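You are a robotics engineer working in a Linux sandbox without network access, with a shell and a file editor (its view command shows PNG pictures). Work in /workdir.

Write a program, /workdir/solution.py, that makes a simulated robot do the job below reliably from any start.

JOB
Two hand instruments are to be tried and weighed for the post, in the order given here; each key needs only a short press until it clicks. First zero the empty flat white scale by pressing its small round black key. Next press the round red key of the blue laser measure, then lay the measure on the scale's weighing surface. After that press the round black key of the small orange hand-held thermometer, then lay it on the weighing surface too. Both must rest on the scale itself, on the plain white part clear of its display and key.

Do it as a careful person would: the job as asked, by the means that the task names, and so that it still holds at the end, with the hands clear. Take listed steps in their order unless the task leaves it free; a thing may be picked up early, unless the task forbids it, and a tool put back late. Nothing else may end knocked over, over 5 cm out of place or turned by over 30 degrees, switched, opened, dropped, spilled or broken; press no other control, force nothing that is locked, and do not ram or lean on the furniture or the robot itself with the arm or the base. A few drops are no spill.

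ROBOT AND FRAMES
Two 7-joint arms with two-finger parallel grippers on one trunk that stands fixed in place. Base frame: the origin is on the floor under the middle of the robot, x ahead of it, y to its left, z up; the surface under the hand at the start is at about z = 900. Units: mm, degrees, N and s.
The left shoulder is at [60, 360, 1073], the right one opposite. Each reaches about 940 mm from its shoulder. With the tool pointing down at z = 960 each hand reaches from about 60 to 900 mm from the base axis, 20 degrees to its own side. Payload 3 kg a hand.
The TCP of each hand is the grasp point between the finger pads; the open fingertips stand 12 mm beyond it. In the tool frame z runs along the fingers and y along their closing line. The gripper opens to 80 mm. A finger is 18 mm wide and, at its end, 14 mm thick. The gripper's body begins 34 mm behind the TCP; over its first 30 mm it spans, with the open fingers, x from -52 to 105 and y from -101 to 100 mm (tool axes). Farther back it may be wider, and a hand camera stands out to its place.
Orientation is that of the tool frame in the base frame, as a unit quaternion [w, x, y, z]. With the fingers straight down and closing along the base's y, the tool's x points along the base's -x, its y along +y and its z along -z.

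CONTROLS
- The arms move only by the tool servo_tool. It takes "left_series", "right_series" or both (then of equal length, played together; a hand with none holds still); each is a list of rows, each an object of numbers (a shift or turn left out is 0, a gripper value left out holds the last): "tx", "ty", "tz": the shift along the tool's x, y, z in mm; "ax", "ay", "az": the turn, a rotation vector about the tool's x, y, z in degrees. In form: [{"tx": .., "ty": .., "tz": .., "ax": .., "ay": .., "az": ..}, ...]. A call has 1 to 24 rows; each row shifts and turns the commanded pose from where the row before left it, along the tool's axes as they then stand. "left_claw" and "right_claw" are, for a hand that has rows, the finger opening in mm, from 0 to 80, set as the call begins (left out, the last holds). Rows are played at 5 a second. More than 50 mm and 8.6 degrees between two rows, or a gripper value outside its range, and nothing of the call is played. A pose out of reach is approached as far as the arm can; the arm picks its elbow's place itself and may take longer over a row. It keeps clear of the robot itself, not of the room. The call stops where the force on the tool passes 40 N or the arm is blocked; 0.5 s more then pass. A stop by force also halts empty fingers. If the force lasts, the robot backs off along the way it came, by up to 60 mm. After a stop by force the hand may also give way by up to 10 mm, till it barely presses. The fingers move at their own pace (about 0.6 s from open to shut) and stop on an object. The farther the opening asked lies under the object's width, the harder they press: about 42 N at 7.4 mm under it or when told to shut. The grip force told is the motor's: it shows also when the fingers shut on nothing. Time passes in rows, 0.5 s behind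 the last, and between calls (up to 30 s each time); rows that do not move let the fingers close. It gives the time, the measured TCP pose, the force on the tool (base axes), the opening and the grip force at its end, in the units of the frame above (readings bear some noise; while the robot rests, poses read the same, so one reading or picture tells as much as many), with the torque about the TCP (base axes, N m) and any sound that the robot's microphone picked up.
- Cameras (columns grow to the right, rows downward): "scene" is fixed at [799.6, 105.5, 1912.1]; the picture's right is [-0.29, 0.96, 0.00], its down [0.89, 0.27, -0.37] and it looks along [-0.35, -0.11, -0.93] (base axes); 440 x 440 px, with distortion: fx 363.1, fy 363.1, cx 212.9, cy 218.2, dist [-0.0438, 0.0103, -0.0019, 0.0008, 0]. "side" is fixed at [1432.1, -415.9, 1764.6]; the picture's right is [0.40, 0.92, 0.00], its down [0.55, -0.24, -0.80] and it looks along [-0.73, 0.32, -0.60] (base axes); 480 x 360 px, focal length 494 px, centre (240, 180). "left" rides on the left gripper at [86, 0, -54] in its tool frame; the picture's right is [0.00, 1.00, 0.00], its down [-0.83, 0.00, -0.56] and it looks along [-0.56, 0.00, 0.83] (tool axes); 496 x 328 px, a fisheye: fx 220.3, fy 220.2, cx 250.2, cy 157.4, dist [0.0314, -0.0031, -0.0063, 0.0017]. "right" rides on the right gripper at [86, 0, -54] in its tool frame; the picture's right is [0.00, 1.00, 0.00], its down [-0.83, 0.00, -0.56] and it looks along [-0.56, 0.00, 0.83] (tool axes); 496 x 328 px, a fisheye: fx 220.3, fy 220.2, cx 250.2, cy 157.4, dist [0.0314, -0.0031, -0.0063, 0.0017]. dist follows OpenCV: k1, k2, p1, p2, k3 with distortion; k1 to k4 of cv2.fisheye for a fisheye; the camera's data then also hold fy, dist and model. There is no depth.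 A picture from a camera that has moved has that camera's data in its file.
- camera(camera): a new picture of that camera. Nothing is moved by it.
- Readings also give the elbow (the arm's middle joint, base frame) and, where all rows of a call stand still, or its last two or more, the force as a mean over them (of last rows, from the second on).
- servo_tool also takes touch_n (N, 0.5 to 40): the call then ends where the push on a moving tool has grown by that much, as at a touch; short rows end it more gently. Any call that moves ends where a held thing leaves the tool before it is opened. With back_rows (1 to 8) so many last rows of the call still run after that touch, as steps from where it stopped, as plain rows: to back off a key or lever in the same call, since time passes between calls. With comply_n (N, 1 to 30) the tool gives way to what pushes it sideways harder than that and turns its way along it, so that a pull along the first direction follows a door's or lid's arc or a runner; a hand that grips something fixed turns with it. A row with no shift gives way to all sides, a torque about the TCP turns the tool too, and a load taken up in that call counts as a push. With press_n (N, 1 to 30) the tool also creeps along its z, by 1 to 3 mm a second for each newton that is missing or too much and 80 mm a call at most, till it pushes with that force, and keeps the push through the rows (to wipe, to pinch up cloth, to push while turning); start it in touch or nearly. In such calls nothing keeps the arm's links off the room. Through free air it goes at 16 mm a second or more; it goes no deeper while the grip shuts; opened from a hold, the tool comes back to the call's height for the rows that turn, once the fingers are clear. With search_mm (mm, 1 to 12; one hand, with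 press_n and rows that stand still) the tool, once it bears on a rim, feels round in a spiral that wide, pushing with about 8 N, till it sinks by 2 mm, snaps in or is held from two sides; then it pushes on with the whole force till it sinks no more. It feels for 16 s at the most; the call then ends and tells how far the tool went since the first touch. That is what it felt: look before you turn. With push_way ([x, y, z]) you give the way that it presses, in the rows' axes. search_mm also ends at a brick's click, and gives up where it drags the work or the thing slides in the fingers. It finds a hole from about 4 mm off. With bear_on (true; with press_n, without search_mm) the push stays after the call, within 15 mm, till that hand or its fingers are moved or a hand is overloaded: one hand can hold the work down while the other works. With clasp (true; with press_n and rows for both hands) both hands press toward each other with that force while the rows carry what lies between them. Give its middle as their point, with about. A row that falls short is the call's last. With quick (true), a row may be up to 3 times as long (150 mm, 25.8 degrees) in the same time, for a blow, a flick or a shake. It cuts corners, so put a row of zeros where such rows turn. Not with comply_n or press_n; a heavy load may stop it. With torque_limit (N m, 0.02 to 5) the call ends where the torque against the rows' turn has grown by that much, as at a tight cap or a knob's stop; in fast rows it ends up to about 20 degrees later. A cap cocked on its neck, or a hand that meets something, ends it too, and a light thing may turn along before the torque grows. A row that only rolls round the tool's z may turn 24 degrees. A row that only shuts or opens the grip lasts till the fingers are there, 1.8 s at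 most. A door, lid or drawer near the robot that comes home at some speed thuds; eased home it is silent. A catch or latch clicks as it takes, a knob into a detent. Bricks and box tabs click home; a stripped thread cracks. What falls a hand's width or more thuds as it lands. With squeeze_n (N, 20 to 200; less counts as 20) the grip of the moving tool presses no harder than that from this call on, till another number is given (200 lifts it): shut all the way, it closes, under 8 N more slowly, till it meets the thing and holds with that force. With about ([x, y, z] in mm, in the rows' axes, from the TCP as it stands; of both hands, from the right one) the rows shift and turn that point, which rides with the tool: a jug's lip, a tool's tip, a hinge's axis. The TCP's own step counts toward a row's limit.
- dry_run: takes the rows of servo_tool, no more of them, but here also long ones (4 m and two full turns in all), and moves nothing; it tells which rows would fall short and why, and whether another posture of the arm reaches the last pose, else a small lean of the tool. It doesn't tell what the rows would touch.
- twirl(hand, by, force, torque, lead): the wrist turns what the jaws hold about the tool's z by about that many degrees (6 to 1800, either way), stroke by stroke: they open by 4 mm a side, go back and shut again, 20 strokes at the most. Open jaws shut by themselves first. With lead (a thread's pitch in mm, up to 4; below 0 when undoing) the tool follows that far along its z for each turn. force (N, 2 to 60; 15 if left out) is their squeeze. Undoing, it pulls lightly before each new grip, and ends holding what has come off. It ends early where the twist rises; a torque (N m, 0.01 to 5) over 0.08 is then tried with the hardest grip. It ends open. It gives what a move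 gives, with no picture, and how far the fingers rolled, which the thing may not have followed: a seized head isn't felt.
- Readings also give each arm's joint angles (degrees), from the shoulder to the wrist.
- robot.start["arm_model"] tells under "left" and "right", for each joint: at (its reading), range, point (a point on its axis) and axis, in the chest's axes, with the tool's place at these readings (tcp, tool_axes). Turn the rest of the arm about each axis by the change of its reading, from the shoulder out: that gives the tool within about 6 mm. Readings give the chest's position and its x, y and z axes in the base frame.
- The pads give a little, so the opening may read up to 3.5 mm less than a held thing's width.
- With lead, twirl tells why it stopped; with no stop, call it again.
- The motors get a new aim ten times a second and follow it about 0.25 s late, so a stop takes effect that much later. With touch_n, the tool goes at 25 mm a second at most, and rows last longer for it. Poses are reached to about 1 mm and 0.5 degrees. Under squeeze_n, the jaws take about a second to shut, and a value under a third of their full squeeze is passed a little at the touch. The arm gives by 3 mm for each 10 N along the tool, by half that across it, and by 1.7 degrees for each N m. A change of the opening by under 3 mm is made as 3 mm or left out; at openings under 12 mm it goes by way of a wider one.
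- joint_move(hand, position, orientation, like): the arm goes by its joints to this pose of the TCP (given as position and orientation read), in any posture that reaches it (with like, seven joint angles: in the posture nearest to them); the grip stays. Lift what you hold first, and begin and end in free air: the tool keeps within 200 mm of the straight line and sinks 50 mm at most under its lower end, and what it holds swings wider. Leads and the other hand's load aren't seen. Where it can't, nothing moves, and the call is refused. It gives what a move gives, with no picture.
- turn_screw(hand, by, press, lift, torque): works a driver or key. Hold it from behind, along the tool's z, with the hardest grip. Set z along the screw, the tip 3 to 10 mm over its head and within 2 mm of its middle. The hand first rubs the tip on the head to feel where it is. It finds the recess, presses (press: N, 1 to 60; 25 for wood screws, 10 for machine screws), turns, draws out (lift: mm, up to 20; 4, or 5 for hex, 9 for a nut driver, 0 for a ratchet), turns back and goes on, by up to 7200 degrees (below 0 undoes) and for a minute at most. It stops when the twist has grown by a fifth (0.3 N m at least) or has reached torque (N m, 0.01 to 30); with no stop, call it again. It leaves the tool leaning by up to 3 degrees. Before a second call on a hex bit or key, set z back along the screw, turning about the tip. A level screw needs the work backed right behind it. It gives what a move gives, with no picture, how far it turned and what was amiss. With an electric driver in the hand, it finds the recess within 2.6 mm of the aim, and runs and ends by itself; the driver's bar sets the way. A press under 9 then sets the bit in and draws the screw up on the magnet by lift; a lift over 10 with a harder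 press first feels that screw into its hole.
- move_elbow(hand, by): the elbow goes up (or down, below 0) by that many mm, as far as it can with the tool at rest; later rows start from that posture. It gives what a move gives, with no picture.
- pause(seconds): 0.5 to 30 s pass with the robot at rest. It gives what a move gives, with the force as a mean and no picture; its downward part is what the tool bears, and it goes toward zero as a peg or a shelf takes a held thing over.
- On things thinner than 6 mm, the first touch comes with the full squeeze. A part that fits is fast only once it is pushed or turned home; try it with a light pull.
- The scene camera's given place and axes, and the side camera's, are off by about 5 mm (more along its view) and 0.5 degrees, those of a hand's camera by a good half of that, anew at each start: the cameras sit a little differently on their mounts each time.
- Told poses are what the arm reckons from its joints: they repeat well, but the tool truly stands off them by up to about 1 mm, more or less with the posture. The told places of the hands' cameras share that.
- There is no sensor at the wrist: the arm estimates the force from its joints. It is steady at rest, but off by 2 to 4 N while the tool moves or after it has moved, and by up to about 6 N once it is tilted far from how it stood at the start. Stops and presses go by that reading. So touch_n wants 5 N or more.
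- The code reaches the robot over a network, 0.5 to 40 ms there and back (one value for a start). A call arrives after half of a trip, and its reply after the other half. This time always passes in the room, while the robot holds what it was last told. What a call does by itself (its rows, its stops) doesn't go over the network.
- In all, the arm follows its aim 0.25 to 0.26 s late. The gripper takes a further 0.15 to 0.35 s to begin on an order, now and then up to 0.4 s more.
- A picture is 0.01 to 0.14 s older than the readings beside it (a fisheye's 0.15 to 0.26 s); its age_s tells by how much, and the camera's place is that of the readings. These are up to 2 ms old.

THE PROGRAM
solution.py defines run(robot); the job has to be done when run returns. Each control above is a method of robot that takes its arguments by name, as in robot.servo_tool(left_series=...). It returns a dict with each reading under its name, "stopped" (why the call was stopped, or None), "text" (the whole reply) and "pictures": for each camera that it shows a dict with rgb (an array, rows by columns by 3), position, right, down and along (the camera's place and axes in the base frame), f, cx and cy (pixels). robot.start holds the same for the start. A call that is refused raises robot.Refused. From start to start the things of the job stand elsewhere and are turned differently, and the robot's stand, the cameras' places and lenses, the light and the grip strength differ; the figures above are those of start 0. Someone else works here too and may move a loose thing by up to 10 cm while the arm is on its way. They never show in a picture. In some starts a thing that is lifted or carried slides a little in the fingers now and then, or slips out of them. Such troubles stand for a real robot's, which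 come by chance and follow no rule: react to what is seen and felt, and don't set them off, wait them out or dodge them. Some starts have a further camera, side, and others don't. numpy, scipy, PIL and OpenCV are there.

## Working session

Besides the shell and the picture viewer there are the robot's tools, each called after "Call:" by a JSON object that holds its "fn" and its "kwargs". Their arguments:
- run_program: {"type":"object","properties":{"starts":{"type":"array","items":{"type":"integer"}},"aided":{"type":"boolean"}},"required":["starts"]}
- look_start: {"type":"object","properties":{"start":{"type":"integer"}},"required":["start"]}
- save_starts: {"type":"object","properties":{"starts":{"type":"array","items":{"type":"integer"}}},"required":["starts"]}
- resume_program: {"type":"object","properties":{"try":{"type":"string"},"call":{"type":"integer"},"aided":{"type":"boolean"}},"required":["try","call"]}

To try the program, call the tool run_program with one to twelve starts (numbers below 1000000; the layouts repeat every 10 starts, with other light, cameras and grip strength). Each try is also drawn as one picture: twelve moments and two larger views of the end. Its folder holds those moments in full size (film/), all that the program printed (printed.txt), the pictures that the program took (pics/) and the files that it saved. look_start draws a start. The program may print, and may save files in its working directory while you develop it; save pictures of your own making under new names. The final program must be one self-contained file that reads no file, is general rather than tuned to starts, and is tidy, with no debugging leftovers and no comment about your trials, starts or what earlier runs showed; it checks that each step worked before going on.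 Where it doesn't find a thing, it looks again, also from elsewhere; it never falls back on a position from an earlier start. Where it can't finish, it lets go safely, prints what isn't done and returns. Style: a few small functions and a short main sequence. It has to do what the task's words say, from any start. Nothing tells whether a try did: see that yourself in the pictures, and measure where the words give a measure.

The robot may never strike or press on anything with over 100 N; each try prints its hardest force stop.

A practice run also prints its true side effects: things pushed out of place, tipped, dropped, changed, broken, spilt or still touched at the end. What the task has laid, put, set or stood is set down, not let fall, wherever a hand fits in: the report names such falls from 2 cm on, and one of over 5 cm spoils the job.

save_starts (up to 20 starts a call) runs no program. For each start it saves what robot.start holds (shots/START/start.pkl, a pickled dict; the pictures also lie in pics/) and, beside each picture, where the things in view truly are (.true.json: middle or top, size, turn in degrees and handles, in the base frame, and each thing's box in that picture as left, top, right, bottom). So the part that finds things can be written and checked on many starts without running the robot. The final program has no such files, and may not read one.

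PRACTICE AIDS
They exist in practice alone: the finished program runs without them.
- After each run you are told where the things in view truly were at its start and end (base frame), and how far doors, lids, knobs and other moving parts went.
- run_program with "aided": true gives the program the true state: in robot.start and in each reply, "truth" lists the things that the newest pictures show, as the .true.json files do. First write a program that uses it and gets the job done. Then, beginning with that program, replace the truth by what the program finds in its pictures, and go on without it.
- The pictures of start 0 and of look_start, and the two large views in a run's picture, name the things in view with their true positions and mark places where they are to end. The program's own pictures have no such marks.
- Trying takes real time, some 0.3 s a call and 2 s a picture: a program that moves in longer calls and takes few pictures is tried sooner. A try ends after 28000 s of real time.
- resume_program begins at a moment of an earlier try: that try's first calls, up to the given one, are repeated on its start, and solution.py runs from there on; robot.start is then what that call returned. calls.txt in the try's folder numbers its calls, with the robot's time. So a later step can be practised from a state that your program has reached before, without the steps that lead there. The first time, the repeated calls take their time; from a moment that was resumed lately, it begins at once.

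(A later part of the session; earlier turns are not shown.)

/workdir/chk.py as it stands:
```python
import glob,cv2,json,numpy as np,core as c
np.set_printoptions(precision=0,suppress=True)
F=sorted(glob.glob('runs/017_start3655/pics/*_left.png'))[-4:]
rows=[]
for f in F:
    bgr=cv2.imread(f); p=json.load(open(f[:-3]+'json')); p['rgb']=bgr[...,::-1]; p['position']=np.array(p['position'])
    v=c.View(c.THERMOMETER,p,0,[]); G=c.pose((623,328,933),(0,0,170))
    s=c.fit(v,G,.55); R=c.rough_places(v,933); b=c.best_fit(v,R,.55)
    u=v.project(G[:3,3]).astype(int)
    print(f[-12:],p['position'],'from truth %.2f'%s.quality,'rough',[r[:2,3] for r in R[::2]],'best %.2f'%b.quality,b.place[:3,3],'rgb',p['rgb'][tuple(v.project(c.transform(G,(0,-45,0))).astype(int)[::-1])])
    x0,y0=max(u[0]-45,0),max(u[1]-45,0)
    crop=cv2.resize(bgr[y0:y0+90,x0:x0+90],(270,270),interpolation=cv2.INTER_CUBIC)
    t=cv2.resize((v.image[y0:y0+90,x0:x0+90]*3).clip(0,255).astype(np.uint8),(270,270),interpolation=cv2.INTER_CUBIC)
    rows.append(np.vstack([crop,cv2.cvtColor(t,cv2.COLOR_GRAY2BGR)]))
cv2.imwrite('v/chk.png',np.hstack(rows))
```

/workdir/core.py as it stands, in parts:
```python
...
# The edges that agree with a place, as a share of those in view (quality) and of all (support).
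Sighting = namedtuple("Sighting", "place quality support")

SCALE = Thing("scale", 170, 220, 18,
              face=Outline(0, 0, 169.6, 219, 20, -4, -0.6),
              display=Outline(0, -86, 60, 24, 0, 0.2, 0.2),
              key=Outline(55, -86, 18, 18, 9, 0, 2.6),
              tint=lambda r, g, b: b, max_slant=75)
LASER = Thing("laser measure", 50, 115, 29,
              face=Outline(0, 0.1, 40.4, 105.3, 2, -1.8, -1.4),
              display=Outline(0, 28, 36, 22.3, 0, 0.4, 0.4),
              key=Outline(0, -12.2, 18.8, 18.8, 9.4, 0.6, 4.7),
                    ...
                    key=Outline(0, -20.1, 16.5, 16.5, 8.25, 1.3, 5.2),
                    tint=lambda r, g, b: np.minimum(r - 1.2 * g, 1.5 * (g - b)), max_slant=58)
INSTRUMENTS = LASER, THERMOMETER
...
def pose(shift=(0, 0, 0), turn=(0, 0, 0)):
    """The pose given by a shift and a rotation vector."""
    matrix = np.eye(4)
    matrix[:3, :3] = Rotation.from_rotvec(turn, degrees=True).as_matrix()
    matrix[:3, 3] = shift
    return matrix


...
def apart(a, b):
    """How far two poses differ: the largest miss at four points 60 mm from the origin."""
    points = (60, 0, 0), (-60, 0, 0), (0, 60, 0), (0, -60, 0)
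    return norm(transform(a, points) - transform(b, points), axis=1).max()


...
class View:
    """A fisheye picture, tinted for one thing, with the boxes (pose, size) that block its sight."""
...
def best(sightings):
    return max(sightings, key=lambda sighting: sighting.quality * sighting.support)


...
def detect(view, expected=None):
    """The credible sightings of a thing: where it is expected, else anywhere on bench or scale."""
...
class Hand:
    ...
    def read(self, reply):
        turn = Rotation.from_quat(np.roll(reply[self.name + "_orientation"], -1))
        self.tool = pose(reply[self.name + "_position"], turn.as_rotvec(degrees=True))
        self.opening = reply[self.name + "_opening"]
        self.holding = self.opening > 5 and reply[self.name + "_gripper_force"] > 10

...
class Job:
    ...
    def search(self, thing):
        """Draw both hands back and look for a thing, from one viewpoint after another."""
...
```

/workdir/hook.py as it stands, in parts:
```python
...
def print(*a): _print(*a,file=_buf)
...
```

View /workdir/v/m.png

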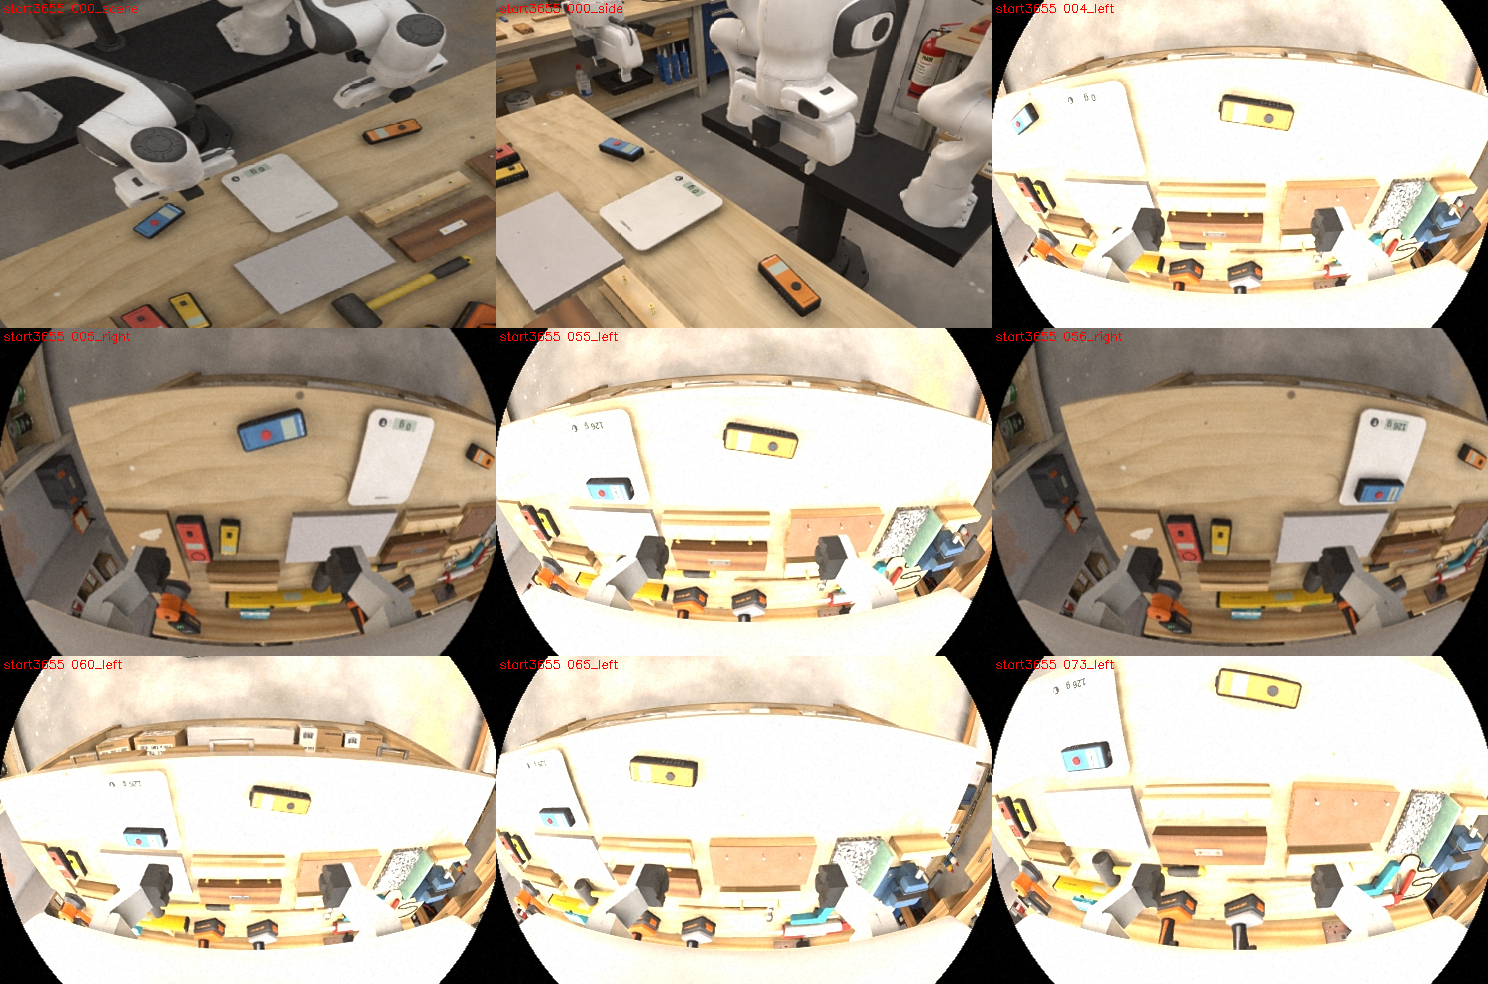

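View /workdir/v/m2.png

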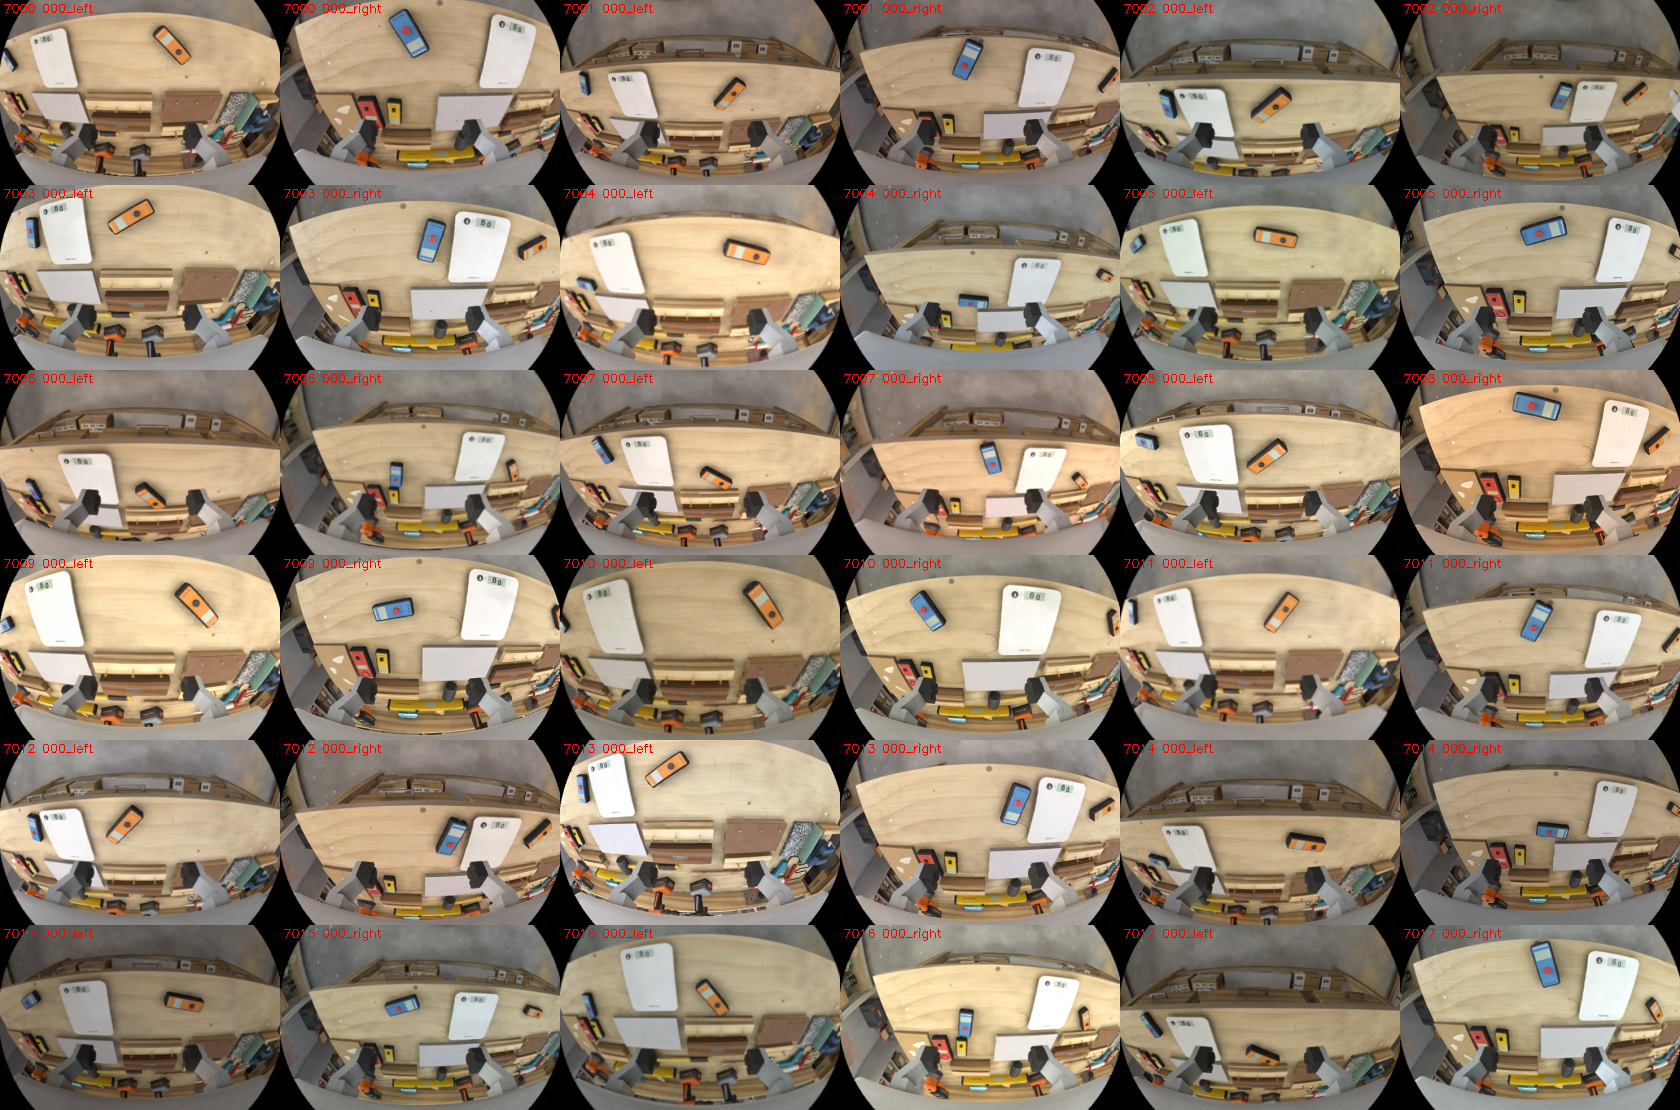

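```bash
cd /workdir && cat > expo.py <<'E'
import glob,cv2,numpy as np,json
R=[]
for f in glob.glob('shots/*/pics/000_left.png')+glob.glob('shots/*/pics/000_right.png')+glob.glob('runs/*/pics/000_left.png')+glob.glob('runs/*/pics/000_right.png'):
    im=cv2.imread(f)[:, 100:400]
    R.append((im.mean(),(im.min(2)>=250).mean(),(im.max(2)>=250).mean(),f))
R.sort()
print(len(R))
for r in R[:5]+R[-14:]: print('%.0f %.2f %.2f %s'%r)
E
python expo.py; cat shots/3655/pics/000_left.json; python - <<'E'
import pickle
s=pickle.load(open('/workdir/shots/3655/start.pkl','rb')); print(s['text'][:1500]); print({k:(v if k!='rgb' else v.shape) for k,v in s['pictures']['left'].items()})
E
```

```text
214
96 0.00 0.00 shots/7015/pics/000_left.png
107 0.00 0.00 shots/7002/pics/000_right.png
107 0.00 0.00 shots/7017/pics/000_left.png
111 0.00 0.00 runs/017_start3988/pics/000_left.png
113 0.00 0.00 runs/017_start3988/pics/000_right.png
167 0.01 0.06 shots/0/pics/000_left.png
167 0.01 0.06 runs/006_start0/pics/000_left.png
167 0.05 0.16 shots/7016/pics/000_right.png
167 0.00 0.19 shots/7004/pics/000_left.png
169 0.00 0.05 shots/12/pics/000_right.png
171 0.06 0.18 runs/008_start107/pics/000_right.png
174 0.04 0.26 runs/008_start104/pics/000_left.png
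175 0.04 0.25 shots/7009/pics/000_left.png
180 0.09 0.14 runs/008_start104/pics/000_right.png
188 0.05 0.41 shots/12/pics/000_left.png
189 0.04 0.43 runs/013_start2099/pics/000_left.png
189 0.04 0.43 runs/014_start2099/pics/000_left.png
233 0.51 0.82 runs/017_start3655/pics/000_left.png
233 0.51 0.82 shots/3655/pics/000_left.png
{"position": [494.0, 254.6, 1241.3], "right": [0.0012, 1.0, -0.001], "down": [0.8262, -0.0004, 0.5633], "along": [0.5633, -0.0015, -0.8262], "f": 220.3, "cx": 250.2, "cy": 157.4, "fy": 220.2, "dist": [0.0314, -0.0031, -0.0063, 0.0017], "model": "fisheye", "age_s": 0.198}time_s: 0.0
left_position: [581.0, 255.6, 1188.0]
left_orientation: [0.0, 0.001, 1.0, -0.001]
left_ft_force: [0.0, 0.0, 0.0]
left_moment: [0.0, 0.0, 0.0]
left_opening: 80.0
left_gripper_force: 0.1
left_joint angles: [5.8, -5.8, 5.2, 108.0, 0.6, 77.7, 10.8]
left_elbow: [109.0, 347.2, 1396.1]
right_position: [612.6, -180.2, 1200.4]
right_orientation: [0.0, 0.0, 1.0, 0.0]
right_ft_force: [0.0, 0.0, 0.0]
right_moment: [0.0, 0.0, 0.0]
right_opening: 80.0
right_gripper_force: 0.1
right_joint angles: [13.1, 3.4, 5.1, 95.3, -0.3, 81.3, 18.3]
right_elbow: [157.0, -329.9, 1384.0]
chest position: [0.0, 0.1, 1073.0]
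chest axes: [[1.0, -0.0002, 0.0], [0.0002, 1.0, 0.0], [0.0, 0.0, 1.0]]
{'position': array([ 494. ,  254.6, 1241.3]), 'right': array([ 0.0012,  1.    , -0.001 ]), 'down': array([ 8.262e-01, -4.000e-04,  5.633e-01]), 'along': array([ 0.5633, -0.0015, -0.8262]), 'f': 220.3, 'cx': 250.2, 'cy': 157.4, 'fy': 220.2, 'dist': array([ 0.0314, -0.0031, -0.0063,  0.0017]), 'model': 'fisheye', 'age_s': 0.198, 'rgb': (328, 496, 3)}
```

View /workdir/shots/3655/pics/000_left.png

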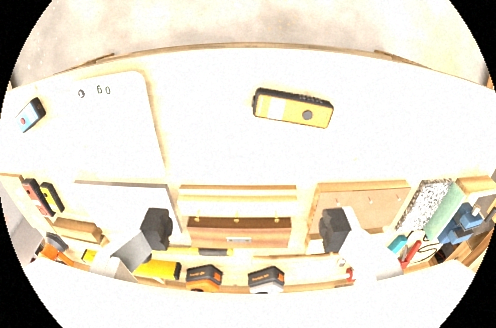

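Call:
{"fn": "save_starts", "kwargs": {"starts": [7020,7021,7022,7023,7024,7025,7026,7027,7028,7029,7030,7031,7032,7033,7034,7035,7036,7037,7038,7039]}}

```text
shots/7020: start.pkl, pics/000_scene.true.json, pics/000_right.true.json, pics/000_left.true.json, pics/000_side.true.json
shots/7021: start.pkl, pics/000_scene.true.json, pics/000_right.true.json, pics/000_left.true.json, pics/000_side.true.json
shots/7022: start.pkl, pics/000_scene.true.json, pics/000_right.true.json, pics/000_left.true.json, pics/000_side.true.json
shots/7023: start.pkl, pics/000_scene.true.json, pics/000_right.true.json, pics/000_left.true.json, pics/000_side.true.json
shots/7024: start.pkl, pics/000_scene.true.json, pics/000_right.true.json, pics/000_left.true.json, pics/000_side.true.json
shots/7025: start.pkl, pics/000_scene.true.json, pics/000_right.true.json, pics/000_left.true.json, pics/000_side.true.json
shots/7026: start.pkl, pics/000_scene.true.json, pics/000_right.true.json, pics/000_left.true.json, pics/000_side.true.json
shots/7027: start.pkl, pics/000_scene.true.json, pics/000_right.true.json, pics/000_left.true.json, pics/000_side.true.json
shots/7028: start.pkl, pics/000_scene.true.json, pics/000_right.true.json, pics/000_left.true.json, pics/000_side.true.json
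shots/7029: start.pkl, pics/000_scene.true.json, pics/000_right.true.json, pics/000_left.true.json, pics/000_side.true.json
shots/7030: start.pkl, pics/000_scene.true.json, pics/000_right.true.json, pics/000_left.true.json, pics/000_side.true.json
shots/7031: start.pkl, pics/000_scene.true.json, pics/000_right.true.json, pics/000_left.true.json, pics/000_side.true.json
shots/7032: start.pkl, pics/000_scene.true.json, pics/000_right.true.json, pics/000_left.true.json, pics/000_side.true.json
shots/7033: start.pkl, pics/000_scene.true.json, pics/000_right.true.json, pics/000_left.true.json, pics/000_side.true.json
shots/7034: start.pkl, pics/000_scene.true.json, pics/000_right.true.json, pics/000_left.true.json, pics/000_side.true.json
shots/7035: start.pkl, pics/000_scene.true.json, pics/000_right.true.json, pics/000_left.true.json, pics/000_side.true.json
shots/7036: start.pkl, pics/000_scene.true.json, pics/000_right.true.json, pics/000_left.true.json, pics/000_side.true.json
shots/7037: start.pkl, pics/000_scene.true.json, pics/000_right.true.json, pics/000_left.true.json, pics/000_side.true.json
shots/7038: start.pkl, pics/000_scene.true.json, pics/000_right.true.json, pics/000_left.true.json, pics/000_side.true.json
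shots/7039: start.pkl, pics/000_scene.true.json, pics/000_right.true.json, pics/000_left.true.json, pics/000_side.true.json
```

Call:
{"fn": "save_starts", "kwargs": {"starts": [7040,7041,7042,7043,7044,7045,7046,7047,7048,7049,7050,7051,7052,7053,7054,7055,7056,7057,7058,7059]}}

```text
shots/7040: start.pkl, pics/000_scene.true.json, pics/000_right.true.json, pics/000_left.true.json, pics/000_side.true.json
shots/7041: start.pkl, pics/000_scene.true.json, pics/000_right.true.json, pics/000_left.true.json, pics/000_side.true.json
shots/7042: start.pkl, pics/000_scene.true.json, pics/000_right.true.json, pics/000_left.true.json, pics/000_side.true.json
shots/7043: start.pkl, pics/000_scene.true.json, pics/000_right.true.json, pics/000_left.true.json, pics/000_side.true.json
shots/7044: start.pkl, pics/000_scene.true.json, pics/000_right.true.json, pics/000_left.true.json, pics/000_side.true.json
shots/7045: start.pkl, pics/000_scene.true.json, pics/000_right.true.json, pics/000_left.true.json, pics/000_side.true.json
shots/7046: start.pkl, pics/000_scene.true.json, pics/000_right.true.json, pics/000_left.true.json, pics/000_side.true.json
shots/7047: start.pkl, pics/000_scene.true.json, pics/000_right.true.json, pics/000_left.true.json, pics/000_side.true.json
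shots/7048: start.pkl, pics/000_scene.true.json, pics/000_right.true.json, pics/000_left.true.json, pics/000_side.true.json
shots/7049: start.pkl, pics/000_scene.true.json, pics/000_right.true.json, pics/000_left.true.json, pics/000_side.true.json
shots/7050: start.pkl, pics/000_scene.true.json, pics/000_right.true.json, pics/000_left.true.json, pics/000_side.true.json
shots/7051: start.pkl, pics/000_scene.true.json, pics/000_right.true.json, pics/000_left.true.json, pics/000_side.true.json
shots/7052: start.pkl, pics/000_scene.true.json, pics/000_right.true.json, pics/000_left.true.json, pics/000_side.true.json
shots/7053: start.pkl, pics/000_scene.true.json, pics/000_right.true.json, pics/000_left.true.json, pics/000_side.true.json
shots/7054: start.pkl, pics/000_scene.true.json, pics/000_right.true.json, pics/000_left.true.json, pics/000_side.true.json
shots/7055: start.pkl, pics/000_scene.true.json, pics/000_right.true.json, pics/000_left.true.json, pics/000_side.true.json
shots/7056: start.pkl, pics/000_scene.true.json, pics/000_right.true.json, pics/000_left.true.json, pics/000_side.true.json
shots/7057: start.pkl, pics/000_scene.true.json, pics/000_right.true.json, pics/000_left.true.json, pics/000_side.true.json
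shots/7058: start.pkl, pics/000_scene.true.json, pics/000_right.true.json, pics/000_left.true.json, pics/000_side.true.json
shots/7059: start.pkl, pics/000_scene.true.json, pics/000_right.true.json, pics/000_left.true.json, pics/000_side.true.json
```

Call:
{"fn": "save_starts", "kwargs": {"starts": [7060,7061,7062,7063,7064,7065,7066,7067,7068,7069,7070,7071,7072,7073,7074,7075,7076,7077,7078,7079]}}

```text
shots/7060: start.pkl, pics/000_scene.true.json, pics/000_right.true.json, pics/000_left.true.json, pics/000_side.true.json
shots/7061: start.pkl, pics/000_scene.true.json, pics/000_right.true.json, pics/000_left.true.json, pics/000_side.true.json
shots/7062: start.pkl, pics/000_scene.true.json, pics/000_right.true.json, pics/000_left.true.json, pics/000_side.true.json
shots/7063: start.pkl, pics/000_scene.true.json, pics/000_right.true.json, pics/000_left.true.json, pics/000_side.true.json
shots/7064: start.pkl, pics/000_scene.true.json, pics/000_right.true.json, pics/000_left.true.json, pics/000_side.true.json
shots/7065: start.pkl, pics/000_scene.true.json, pics/000_right.true.json, pics/000_left.true.json, pics/000_side.true.json
shots/7066: start.pkl, pics/000_scene.true.json, pics/000_right.true.json, pics/000_left.true.json, pics/000_side.true.json
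shots/7067: start.pkl, pics/000_scene.true.json, pics/000_right.true.json, pics/000_left.true.json, pics/000_side.true.json
shots/7068: start.pkl, pics/000_scene.true.json, pics/000_right.true.json, pics/000_left.true.json, pics/000_side.true.json
shots/7069: start.pkl, pics/000_scene.true.json, pics/000_right.true.json, pics/000_left.true.json, pics/000_side.true.json
shots/7070: start.pkl, pics/000_scene.true.json, pics/000_right.true.json, pics/000_left.true.json, pics/000_side.true.json
shots/7071: start.pkl, pics/000_scene.true.json, pics/000_right.true.json, pics/000_left.true.json, pics/000_side.true.json
shots/7072: start.pkl, pics/000_scene.true.json, pics/000_right.true.json, pics/000_left.true.json, pics/000_side.true.json
shots/7073: start.pkl, pics/000_scene.true.json, pics/000_right.true.json, pics/000_left.true.json, pics/000_side.true.json
shots/7074: start.pkl, pics/000_scene.true.json, pics/000_right.true.json, pics/000_left.true.json, pics/000_side.true.json
shots/7075: start.pkl, pics/000_scene.true.json, pics/000_right.true.json, pics/000_left.true.json, pics/000_side.true.json
shots/7076: start.pkl, pics/000_scene.true.json, pics/000_right.true.json, pics/000_left.true.json, pics/000_side.true.json
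shots/7077: start.pkl, pics/000_scene.true.json, pics/000_right.true.json, pics/000_left.true.json, pics/000_side.true.json
shots/7078: start.pkl, pics/000_scene.true.json, pics/000_right.true.json, pics/000_left.true.json, pics/000_side.true.json
shots/7079: start.pkl, pics/000_scene.true.json, pics/000_right.true.json, pics/000_left.true.json, pics/000_side.true.json
```

Call:
{"fn": "save_starts", "kwargs": {"starts": [7080,7081,7082,7083,7084,7085,7086,7087,7088,7089,7090,7091,7092,7093,7094,7095,7096,7097,7098,7099]}}

```text
shots/7080: start.pkl, pics/000_scene.true.json, pics/000_right.true.json, pics/000_left.true.json, pics/000_side.true.json
shots/7081: start.pkl, pics/000_scene.true.json, pics/000_right.true.json, pics/000_left.true.json, pics/000_side.true.json
shots/7082: start.pkl, pics/000_scene.true.json, pics/000_right.true.json, pics/000_left.true.json, pics/000_side.true.json
shots/7083: start.pkl, pics/000_scene.true.json, pics/000_right.true.json, pics/000_left.true.json, pics/000_side.true.json
shots/7084: start.pkl, pics/000_scene.true.json, pics/000_right.true.json, pics/000_left.true.json, pics/000_side.true.json
shots/7085: start.pkl, pics/000_scene.true.json, pics/000_right.true.json, pics/000_left.true.json, pics/000_side.true.json
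shots/7086: start.pkl, pics/000_scene.true.json, pics/000_right.true.json, pics/000_left.true.json, pics/000_side.true.json
shots/7087: start.pkl, pics/000_scene.true.json, pics/000_right.true.json, pics/000_left.true.json, pics/000_side.true.json
shots/7088: start.pkl, pics/000_scene.true.json, pics/000_right.true.json, pics/000_left.true.json, pics/000_side.true.json
shots/7089: start.pkl, pics/000_scene.true.json, pics/000_right.true.json, pics/000_left.true.json, pics/000_side.true.json
shots/7090: start.pkl, pics/000_scene.true.json, pics/000_right.true.json, pics/000_left.true.json, pics/000_side.true.json
shots/7091: start.pkl, pics/000_scene.true.json, pics/000_right.true.json, pics/000_left.true.json, pics/000_side.true.json
shots/7092: start.pkl, pics/000_scene.true.json, pics/000_right.true.json, pics/000_left.true.json, pics/000_side.true.json
shots/7093: start.pkl, pics/000_scene.true.json, pics/000_right.true.json, pics/000_left.true.json, pics/000_side.true.json
shots/7094: start.pkl, pics/000_scene.true.json, pics/000_right.true.json, pics/000_left.true.json, pics/000_side.true.json
shots/7095: start.pkl, pics/000_scene.true.json, pics/000_right.true.json, pics/000_left.true.json, pics/000_side.true.json
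shots/7096: start.pkl, pics/000_scene.true.json, pics/000_right.true.json, pics/000_left.true.json, pics/000_side.true.json
shots/7097: start.pkl, pics/000_scene.true.json, pics/000_right.true.json, pics/000_left.true.json, pics/000_side.true.json
shots/7098: start.pkl, pics/000_scene.true.json, pics/000_right.true.json, pics/000_left.true.json, pics/000_side.true.json
shots/7099: start.pkl, pics/000_scene.true.json, pics/000_right.true.json, pics/000_left.true.json, pics/000_side.true.json
```

Call:
{"fn": "save_starts", "kwargs": {"starts": [7100,7101,7102,7103,7104,7105,7106,7107,7108,7109,7110,7111,7112,7113,7114,7115,7116,7117,7118,7119]}}

```text
shots/7100: start.pkl, pics/000_scene.true.json, pics/000_right.true.json, pics/000_left.true.json, pics/000_side.true.json
shots/7101: start.pkl, pics/000_scene.true.json, pics/000_right.true.json, pics/000_left.true.json, pics/000_side.true.json
shots/7102: start.pkl, pics/000_scene.true.json, pics/000_right.true.json, pics/000_left.true.json, pics/000_side.true.json
shots/7103: start.pkl, pics/000_scene.true.json, pics/000_right.true.json, pics/000_left.true.json, pics/000_side.true.json
shots/7104: start.pkl, pics/000_scene.true.json, pics/000_right.true.json, pics/000_left.true.json, pics/000_side.true.json
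shots/7105: start.pkl, pics/000_scene.true.json, pics/000_right.true.json, pics/000_left.true.json, pics/000_side.true.json
shots/7106: start.pkl, pics/000_scene.true.json, pics/000_right.true.json, pics/000_left.true.json, pics/000_side.true.json
shots/7107: start.pkl, pics/000_scene.true.json, pics/000_right.true.json, pics/000_left.true.json, pics/000_side.true.json
shots/7108: start.pkl, pics/000_scene.true.json, pics/000_right.true.json, pics/000_left.true.json, pics/000_side.true.json
shots/7109: start.pkl, pics/000_scene.true.json, pics/000_right.true.json, pics/000_left.true.json, pics/000_side.true.json
shots/7110: start.pkl, pics/000_scene.true.json, pics/000_right.true.json, pics/000_left.true.json, pics/000_side.true.json
shots/7111: start.pkl, pics/000_scene.true.json, pics/000_right.true.json, pics/000_left.true.json, pics/000_side.true.json
shots/7112: start.pkl, pics/000_scene.true.json, pics/000_right.true.json, pics/000_left.true.json, pics/000_side.true.json
shots/7113: start.pkl, pics/000_scene.true.json, pics/000_right.true.json, pics/000_left.true.json, pics/000_side.true.json
shots/7114: start.pkl, pics/000_scene.true.json, pics/000_right.true.json, pics/000_left.true.json, pics/000_side.true.json
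shots/7115: start.pkl, pics/000_scene.true.json, pics/000_right.true.json, pics/000_left.true.json, pics/000_side.true.json
shots/7116: start.pkl, pics/000_scene.true.json, pics/000_right.true.json, pics/000_left.true.json, pics/000_side.true.json
shots/7117: start.pkl, pics/000_scene.true.json, pics/000_right.true.json, pics/000_left.true.json, pics/000_side.true.json
shots/7118: start.pkl, pics/000_scene.true.json, pics/000_right.true.json, pics/000_left.true.json, pics/000_side.true.json
shots/7119: start.pkl, pics/000_scene.true.json, pics/000_right.true.json, pics/000_left.true.json, pics/000_side.true.json
```

Call:
{"fn": "save_starts", "kwargs": {"starts": [7120,7121,7122,7123,7124,7125,7126,7127,7128,7129,7130,7131,7132,7133,7134,7135,7136,7137,7138,7139]}}

```text
shots/7120: start.pkl, pics/000_scene.true.json, pics/000_right.true.json, pics/000_left.true.json, pics/000_side.true.json
shots/7121: start.pkl, pics/000_scene.true.json, pics/000_right.true.json, pics/000_left.true.json, pics/000_side.true.json
shots/7122: start.pkl, pics/000_scene.true.json, pics/000_right.true.json, pics/000_left.true.json, pics/000_side.true.json
shots/7123: start.pkl, pics/000_scene.true.json, pics/000_right.true.json, pics/000_left.true.json, pics/000_side.true.json
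shots/7124: start.pkl, pics/000_scene.true.json, pics/000_right.true.json, pics/000_left.true.json, pics/000_side.true.json
shots/7125: start.pkl, pics/000_scene.true.json, pics/000_right.true.json, pics/000_left.true.json, pics/000_side.true.json
shots/7126: start.pkl, pics/000_scene.true.json, pics/000_right.true.json, pics/000_left.true.json, pics/000_side.true.json
shots/7127: start.pkl, pics/000_scene.true.json, pics/000_right.true.json, pics/000_left.true.json, pics/000_side.true.json
shots/7128: start.pkl, pics/000_scene.true.json, pics/000_right.true.json, pics/000_left.true.json, pics/000_side.true.json
shots/7129: start.pkl, pics/000_scene.true.json, pics/000_right.true.json, pics/000_left.true.json, pics/000_side.true.json
shots/7130: start.pkl, pics/000_scene.true.json, pics/000_right.true.json, pics/000_left.true.json, pics/000_side.true.json
shots/7131: start.pkl, pics/000_scene.true.json, pics/000_right.true.json, pics/000_left.true.json, pics/000_side.true.json
shots/7132: start.pkl, pics/000_scene.true.json, pics/000_right.true.json, pics/000_left.true.json, pics/000_side.true.json
shots/7133: start.pkl, pics/000_scene.true.json, pics/000_right.true.json, pics/000_left.true.json, pics/000_side.true.json
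shots/7134: start.pkl, pics/000_scene.true.json, pics/000_right.true.json, pics/000_left.true.json, pics/000_side.true.json
shots/7135: start.pkl, pics/000_scene.true.json, pics/000_right.true.json, pics/000_left.true.json, pics/000_side.true.json
shots/7136: start.pkl, pics/000_scene.true.json, pics/000_right.true.json, pics/000_left.true.json, pics/000_side.true.json
shots/7137: start.pkl, pics/000_scene.true.json, pics/000_right.true.json, pics/000_left.true.json, pics/000_side.true.json
shots/7138: start.pkl, pics/000_scene.true.json, pics/000_right.true.json, pics/000_left.true.json, pics/000_side.true.json
shots/7139: start.pkl, pics/000_scene.true.json, pics/000_right.true.json, pics/000_left.true.json, pics/000_side.true.json
```

```bash
cd /workdir && cat > expo.py <<'E'
import glob,cv2,numpy as np,json,re
R={}
for f in glob.glob('shots/*/pics/000_left.png')+glob.glob('shots/*/pics/000_right.png')+glob.glob('runs/*/pics/000_left.png')+glob.glob('runs/*/pics/000_right.png'):
    im=cv2.imread(f)[:, 100:400]
    k=re.search(r'(\d+)/pics/000_(\w+)',f).groups()
    R[k]=(im.mean(),(im.min(2)>=250).mean(),(im.max(2)>=250).mean(),f)
R=sorted(R.values())
print(len(R))
for r in R[:6]+R[-20:]: print('%.0f %.2f %.2f %s'%r)
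E
python expo.py
```

```text
396
96 0.00 0.00 shots/7015/pics/000_left.png
105 0.00 0.00 shots/7045/pics/000_right.png
106 0.00 0.00 shots/7037/pics/000_left.png
107 0.00 0.00 shots/7002/pics/000_right.png
107 0.00 0.00 shots/7017/pics/000_left.png
111 0.00 0.00 runs/017_start3988/pics/000_left.png
171 0.06 0.18 runs/008_start107/pics/000_right.png
171 0.06 0.10 shots/7139/pics/000_right.png
171 0.04 0.06 shots/7069/pics/000_left.png
172 0.02 0.26 shots/7087/pics/000_left.png
174 0.00 0.11 shots/7119/pics/000_right.png
174 0.04 0.06 shots/7107/pics/000_right.png
174 0.04 0.26 runs/008_start104/pics/000_left.png
175 0.04 0.25 shots/7009/pics/000_left.png
175 0.07 0.35 shots/7067/pics/000_left.png
176 0.04 0.27 shots/7106/pics/000_right.png
176 0.05 0.17 shots/7106/pics/000_left.png
177 0.06 0.15 shots/7126/pics/000_left.png
177 0.05 0.32 shots/7084/pics/000_left.png
180 0.09 0.14 runs/008_start104/pics/000_right.png
183 0.10 0.30 shots/7043/pics/000_right.png
186 0.08 0.16 shots/7117/pics/000_right.png
187 0.08 0.37 shots/7119/pics/000_left.png
188 0.05 0.41 shots/12/pics/000_left.png
189 0.04 0.43 runs/013_start2099/pics/000_left.png
233 0.51 0.82 runs/017_start3655/pics/000_left.png
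```

```bash
cd /workdir && cp core.py core_v4.py && python - <<'E'
s=open('core.py').read()
s=s.replace('''Sighting = namedtuple("Sighting", "place quality support")

SCALE''','''Sighting = namedtuple("Sighting", "place quality support")


def orangeness(r, g, b):
    """How orange each pixel is, allowing for an overexposed picture, where orange fades to yellow."""
    overexposed = (g > 245).mean() > 0.2
    return 1.5 * (g - b) if overexposed else np.minimum(r - 1.2 * g, 1.5 * (g - b))


SCALE''')
s=s.replace("tint=lambda r, g, b: np.minimum(r - 1.2 * g, 1.5 * (g - b)), max_slant=58)","tint=orangeness, max_slant=58)")
open('core.py','w').write(s)
E
python chk.py; python - <<'E'
import cv2,numpy as np
a=cv2.imread('/workdir/shots/3655/pics/000_left.png').astype(float)
for s in ('5','15','7005','7015','7025'):
    b=cv2.imread(f'/workdir/shots/{s}/pics/000_left.png').astype(float)
    print(s,'floor',a[10:25,200:300].mean((0,1)).round(),b[10:25,200:300].mean((0,1)).round(),'finger',a[215:240,150:165].mean((0,1)).round(),b[215:240,150:165].mean((0,1)).round())
print(a[140:170,200:330].mean((0,1)),a[140:170,200:330].std((0,1)))
E
```

```text
055_left.png [ 473.  299. 1273.] from truth 1.00 rough [array([621., 323.]), array([627., 365.]), array([789., 284.]), array([792., 332.])] best 1.00 [624. 324. 924.] rgb [255 255 152]
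060_left.png [ 384.  258. 1313.] from truth 1.00 rough [array([619., 322.]), array([628., 364.]), array([493., -32.]), array([1009.,   49.])] best 1.00 [621. 323. 930.] rgb [255 254 149]
065_left.png [ 472.  478. 1273.] from truth 0.97 rough [array([620., 330.]), array([629., 369.]), array([1151.,  207.]), array([437., 324.])] best 0.96 [622. 326. 928.] rgb [255 255 157]
073_left.png [ 613.  298. 1273.] from truth 1.00 rough [array([623., 323.]), array([632., 365.]), array([797., 287.]), array([797., 332.])] best 1.00 [624. 323. 922.] rgb [255 252 158]
5 floor [221. 240. 250.] [118. 123. 129.] finger [ 87.  96. 104.] [45. 46. 48.]
15 floor [221. 240. 250.] [103. 121. 134.] finger [ 87.  96. 104.] [36. 43. 48.]
7005 floor [221. 240. 250.] [107. 115. 111.] finger [ 87.  96. 104.] [44. 48. 47.]
7015 floor [221. 240. 250.] [85. 89. 95.] finger [ 87.  96. 104.] [19. 21. 23.]
7025 floor [221. 240. 250.] [144. 156. 166.] finger [ 87.  96. 104.] [43. 48. 52.]
[253.97435897 253.97102564 254.01025641] [1.54284418 1.54187082 1.51196847]
```

View /workdir/v/chk.png

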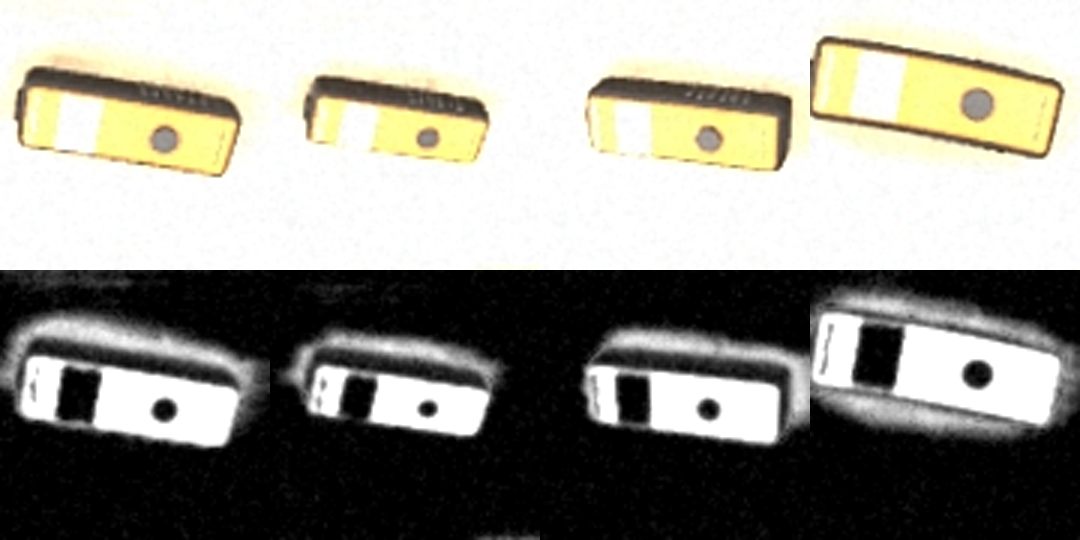

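```bash
cd /workdir && cat > ev5.py <<'E'
import pickle,glob,sys,numpy as np,cv2
cv2.setNumThreads(1)
from multiprocessing import Pool
import core as c
NM={'scale':'grout scale','laser measure':'laser measure','thermometer':'infrared thermometer'}
TH={t.name:t for t in (c.SCALE,c.LASER,c.THERMOMETER)}
GAINS=[0.45,1,1.25,1.5,1.9]
def one(f):
    out=[]; rng=np.random.default_rng(0)
    L=pickle.load(open(f,'rb'))
    for name,hand,pic,de,blocks,exp,T,tool,op,now in L:
        if NM[name] not in T or 5<op<55: continue
        th=TH[name]; t=T[NM[name]]
        if t['tilt']>3: continue
        G=c.pose((*t['centre'][:2],t['centre'][2]+th.height/2),(0,0,t['yaw']))
        for g in GAINS:
            p=dict(pic); p['rgb']=((pic['rgb']*g).clip(0,255)+rng.normal(0,2*(g!=1),pic['rgb'].shape)).clip(0,255).astype(np.uint8)
            v=c.View(th,p,de,blocks); far=v.eye[2]>1200
            S=c.detect(v,None if far else exp)
            s=c.best(S) if S else None
            out.append((f[5:-8],now,name,hand,far,g,(p['rgb'][...,1]>245).mean(),s and s.quality,s and s.place[:3,3]-G[:3,3],s and c.apart(s.place,G),v.eye[2]))
    return out
if __name__=='__main__':
    F=sorted(glob.glob('runs/008*/log.pkl'))
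    print(len(F))
    R=sum(Pool(2).map(one,F,1),[])
    pickle.dump(R,open('ev5.pkl','wb'))
E
cat > ev5s.py <<'E'
import pickle,numpy as np
np.set_printoptions(precision=1,suppress=True)
R=pickle.load(open('ev5.pkl','rb'))
for name in ('scale','laser measure','thermometer'):
  for far in (1,0):
    for g in sorted({r[5] for r in R}):
        A=[r for r in R if r[2]==name and r[4]==far and r[5]==g]; S=[r for r in A if r[7]]
        print(name[:5],'far' if far else 'near',g,len(A),'seen',len(S),'false',sum(r[9]>25 for r in S),'xy err 50/90/max',np.percentile([np.hypot(*r[8][:2]) for r in S] or [0],[50,90,100]),'z',np.percentile([r[8][2] for r in S] or [0],[0,50,100]))
for r in R:
    if r[7] and r[9]>25: print(r)
E
time OMP_NUM_THREADS=1 timeout 3000 python ev5.py; python ev5s.py
```

```text
10
scale far 0.45 18 seen 18 false 0 xy err 50/90/max [4. 6. 7.] z [-6.5 -0.4  6.5]
scale far 1 18 seen 16 false 0 xy err 50/90/max [3.8 5.9 6.9] z [-7.3 -0.3  4.5]
scale far 1.25 18 seen 10 false 0 xy err 50/90/max [3.7 6.2 7. ] z [-6.3  2.6  4.8]
scale far 1.5 18 seen 3 false 0 xy err 50/90/max [2.9 5.9 6.6] z [-2.8  4.2  8.3]
scale far 1.9 18 seen 0 false 0 xy err 50/90/max [0. 0. 0.] z [0. 0. 0.]
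scale near 0.45 76 seen 76 false 0 xy err 50/90/max [2.8 4.9 6. ] z [-5.6 -0.2  7.5]
scale near 1 76 seen 76 false 0 xy err 50/90/max [2.9 4.9 6. ] z [-5.7 -0.2  7.5]
scale near 1.25 76 seen 75 false 0 xy err 50/90/max [2.9 4.9 6. ] z [-5.6  0.2  7.5]
scale near 1.5 76 seen 68 false 0 xy err 50/90/max [2.9 4.8 6.1] z [-5.1  0.8  5.1]
scale near 1.9 76 seen 29 false 0 xy err 50/90/max [3.  5.  6.2] z [-1.9  1.   3.8]
laser far 0.45 20 seen 13 false 0 xy err 50/90/max [ 4.9  9.2 13.7] z [-13.1   1.8   4.1]
laser far 1 20 seen 13 false 0 xy err 50/90/max [4.9 7.6 8.6] z [-9.2  2.9  4. ]
laser far 1.25 20 seen 13 false 0 xy err 50/90/max [ 4.5  9.8 11.7] z [-9.2  2.3  8.1]
laser far 1.5 20 seen 13 false 0 xy err 50/90/max [ 6.2  9.8 17.9] z [-8.2  5.2 14.9]
laser far 1.9 20 seen 12 false 3 xy err 50/90/max [ 7.3 28.6 31.9] z [-5.9 12.3 40.7]
laser near 0.45 47 seen 47 false 1 xy err 50/90/max [ 2.3  4.8 39.1] z [-3.6  0.4  3.1]
laser near 1 47 seen 47 false 1 xy err 50/90/max [ 2.3  4.9 39. ] z [-3.6  0.5  3.5]
laser near 1.25 47 seen 47 false 1 xy err 50/90/max [ 2.2  4.9 39.1] z [-2.   0.6  3.4]
laser near 1.5 47 seen 47 false 1 xy err 50/90/max [ 2.4  5.4 39. ] z [-1.5  0.8  4.6]
laser near 1.9 47 seen 47 false 1 xy err 50/90/max [ 2.7  6.2 39. ] z [-3.6  1.7 13. ]
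therm far 0.45 24 seen 12 false 0 xy err 50/90/max [4.7 6.1 9. ] z [-7.   3.2  6.9]
therm far 1 24 seen 12 false 0 xy err 50/90/max [4.9 6.  8.9] z [-7.   2.6  7.7]
therm far 1.25 24 seen 13 false 1 xy err 50/90/max [  5.3   7.9 554.6] z [-12.2   1.2   9.7]
therm far 1.5 24 seen 16 false 4 xy err 50/90/max [  5.  662.7 801.6] z [-19.4  -2.4   4.4]
therm far 1.9 24 seen 12 false 1 xy err 50/90/max [  5.8  10.6 616.5] z [-8.2  1.2 11.7]
therm near 0.45 52 seen 50 false 1 xy err 50/90/max [ 2.7  3.9 54.2] z [-5.  -0.1  4.2]
therm near 1 52 seen 50 false 1 xy err 50/90/max [ 2.7  4.  54.1] z [-4.2  0.1  4.5]
therm near 1.25 52 seen 50 false 1 xy err 50/90/max [ 2.5  4.  54.2] z [-4.4 -0.3  4.3]
therm near 1.5 52 seen 50 false 1 xy err 50/90/max [ 2.7  4.1 54. ] z [-4.6 -0.4  3.8]
therm near 1.9 52 seen 50 false 1 xy err 50/90/max [ 2.8  4.1 53.9] z [-4.7  0.3  3.7]
('008_start100', 57.2, 'thermometer', 'right', np.True_, 1.5, np.float64(0.3587357395751377), np.float64(0.7745098039215687), array([ 251.9, -761. ,  -16.7]), np.float64(908.3852342027093), np.float64(1277.4298774239767))
('008_start101', 73.4, 'thermometer', 'left', np.False_, 0.45, np.float64(0.0), np.float64(1.0), array([-32.1,  43.7,   0.8]), np.float64(55.07416421136579), np.float64(1037.3))
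('008_start101', 73.4, 'thermometer', 'left', np.False_, 1, np.float64(0.0003073367427222659), np.float64(1.0), array([-32.2,  43.6,   1. ]), np.float64(54.82569532229284), np.float64(1037.3))
('008_start101', 73.4, 'thermometer', 'left', np.False_, 1.25, np.float64(0.07152340676632572), np.float64(0.9838709677419355), array([-32.3,  43.6,   1. ]), np.float64(54.73413671489865), np.float64(1037.3))
('008_start101', 73.4, 'thermometer', 'left', np.False_, 1.5, np.float64(0.3877790617623918), np.float64(1.0), array([-32.1,  43.4,   0.5]), np.float64(54.550094191151615), np.float64(1037.3))
('008_start101', 73.4, 'thermometer', 'left', np.False_, 1.9, np.float64(0.6575531077891424), np.float64(1.0), array([-32. ,  43.4,   0.4]), np.float64(54.43225762616035), np.float64(1037.3))
('008_start102', 16.0, 'laser measure', 'right', np.True_, 1.9, np.float64(0.5594758064516129), np.float64(0.8823529411764706), array([-21.3, -20. ,  38.1]), np.float64(58.736149077575924), np.float64(1274.2714675359748))
('008_start102', 24.8, 'laser measure', 'right', np.False_, 0.45, np.float64(0.0), np.float64(1.0), array([12.1, 37.2,  3.1]), np.float64(42.38284741553715), np.float64(1032.9714468227523))
('008_start102', 24.8, 'laser measure', 'right', np.False_, 1, np.float64(0.0009097167584579071), np.float64(1.0), array([12.3, 37.1,  2.9]), np.float64(41.702590798992475), np.float64(1032.9714468227523))
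('008_start102', 24.8, 'laser measure', 'right', np.False_, 1.25, np.float64(0.22046493902439024), np.float64(1.0), array([12.3, 37.1,  2.8]), np.float64(41.80345461251843), np.float64(1032.9714468227523))
('008_start102', 24.8, 'laser measure', 'right', np.False_, 1.5, np.float64(0.4012465578284815), np.float64(1.0), array([12.3, 37. ,  2.8]), np.float64(41.63726779024335), np.float64(1032.9714468227523))
('008_start102', 24.8, 'laser measure', 'right', np.False_, 1.9, np.float64(0.6165482395751377), np.float64(1.0), array([12.2, 37. ,  3. ]), np.float64(41.59076366783871), np.float64(1032.9714468227523))
('008_start102', 77.6, 'thermometer', 'right', np.True_, 1.5, np.float64(0.2878270062942565), np.float64(0.7647058823529411), array([ 237.1, -556.9,  -19.4]), np.float64(694.1748883201356), np.float64(1273.9557122084022))
('008_start103', 66.5, 'thermometer', 'right', np.True_, 1.9, np.float64(0.38319974429583004), np.float64(0.7647058823529411), array([ 245. , -565.7,   -8.2]), np.float64(663.2188199145196), np.float64(1271.5738020011058))
('008_start104', 17.9, 'laser measure', 'right', np.True_, 1.9, np.float64(0.7359239771833203), np.float64(0.8235294117647058), array([-22. ,  -8.2,  19.4]), np.float64(30.642220607930113), np.float64(1278.2810751001273))
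('008_start105', 64.4, 'thermometer', 'right', np.True_, 1.5, np.float64(0.4386678796223446), np.float64(0.7254901960784313), array([ 238.7, -679.5,   -3.8]), np.float64(805.0637447007961), np.float64(1267.5709061785114))
('008_start106', 64.2, 'thermometer', 'right', np.True_, 1.5, np.float64(0.4123905881195909), np.float64(0.803921568627451), array([ 142.1, -548.8,   -9.2]), np.float64(678.9563237341976), np.float64(1273.1673870353472))
('008_start107', 17.8, 'laser measure', 'right', np.True_, 1.9, np.float64(0.6148087136113297), np.float64(0.9509803921568627), array([-21.6, -23.4,  40.7]), np.float64(59.612701995937925), np.float64(1275.8703084371243))
('008_start107', 80.8, 'thermometer', 'right', np.True_, 1.25, np.float64(0.2439639063729347), np.float64(0.803921568627451), array([ 146.8, -534.8,  -12.2]), np.float64(655.0079542717231), np.float64(1278.5447030814364))
real	9m34.405s
user	17m14.291s
sys	0m4.484s
```

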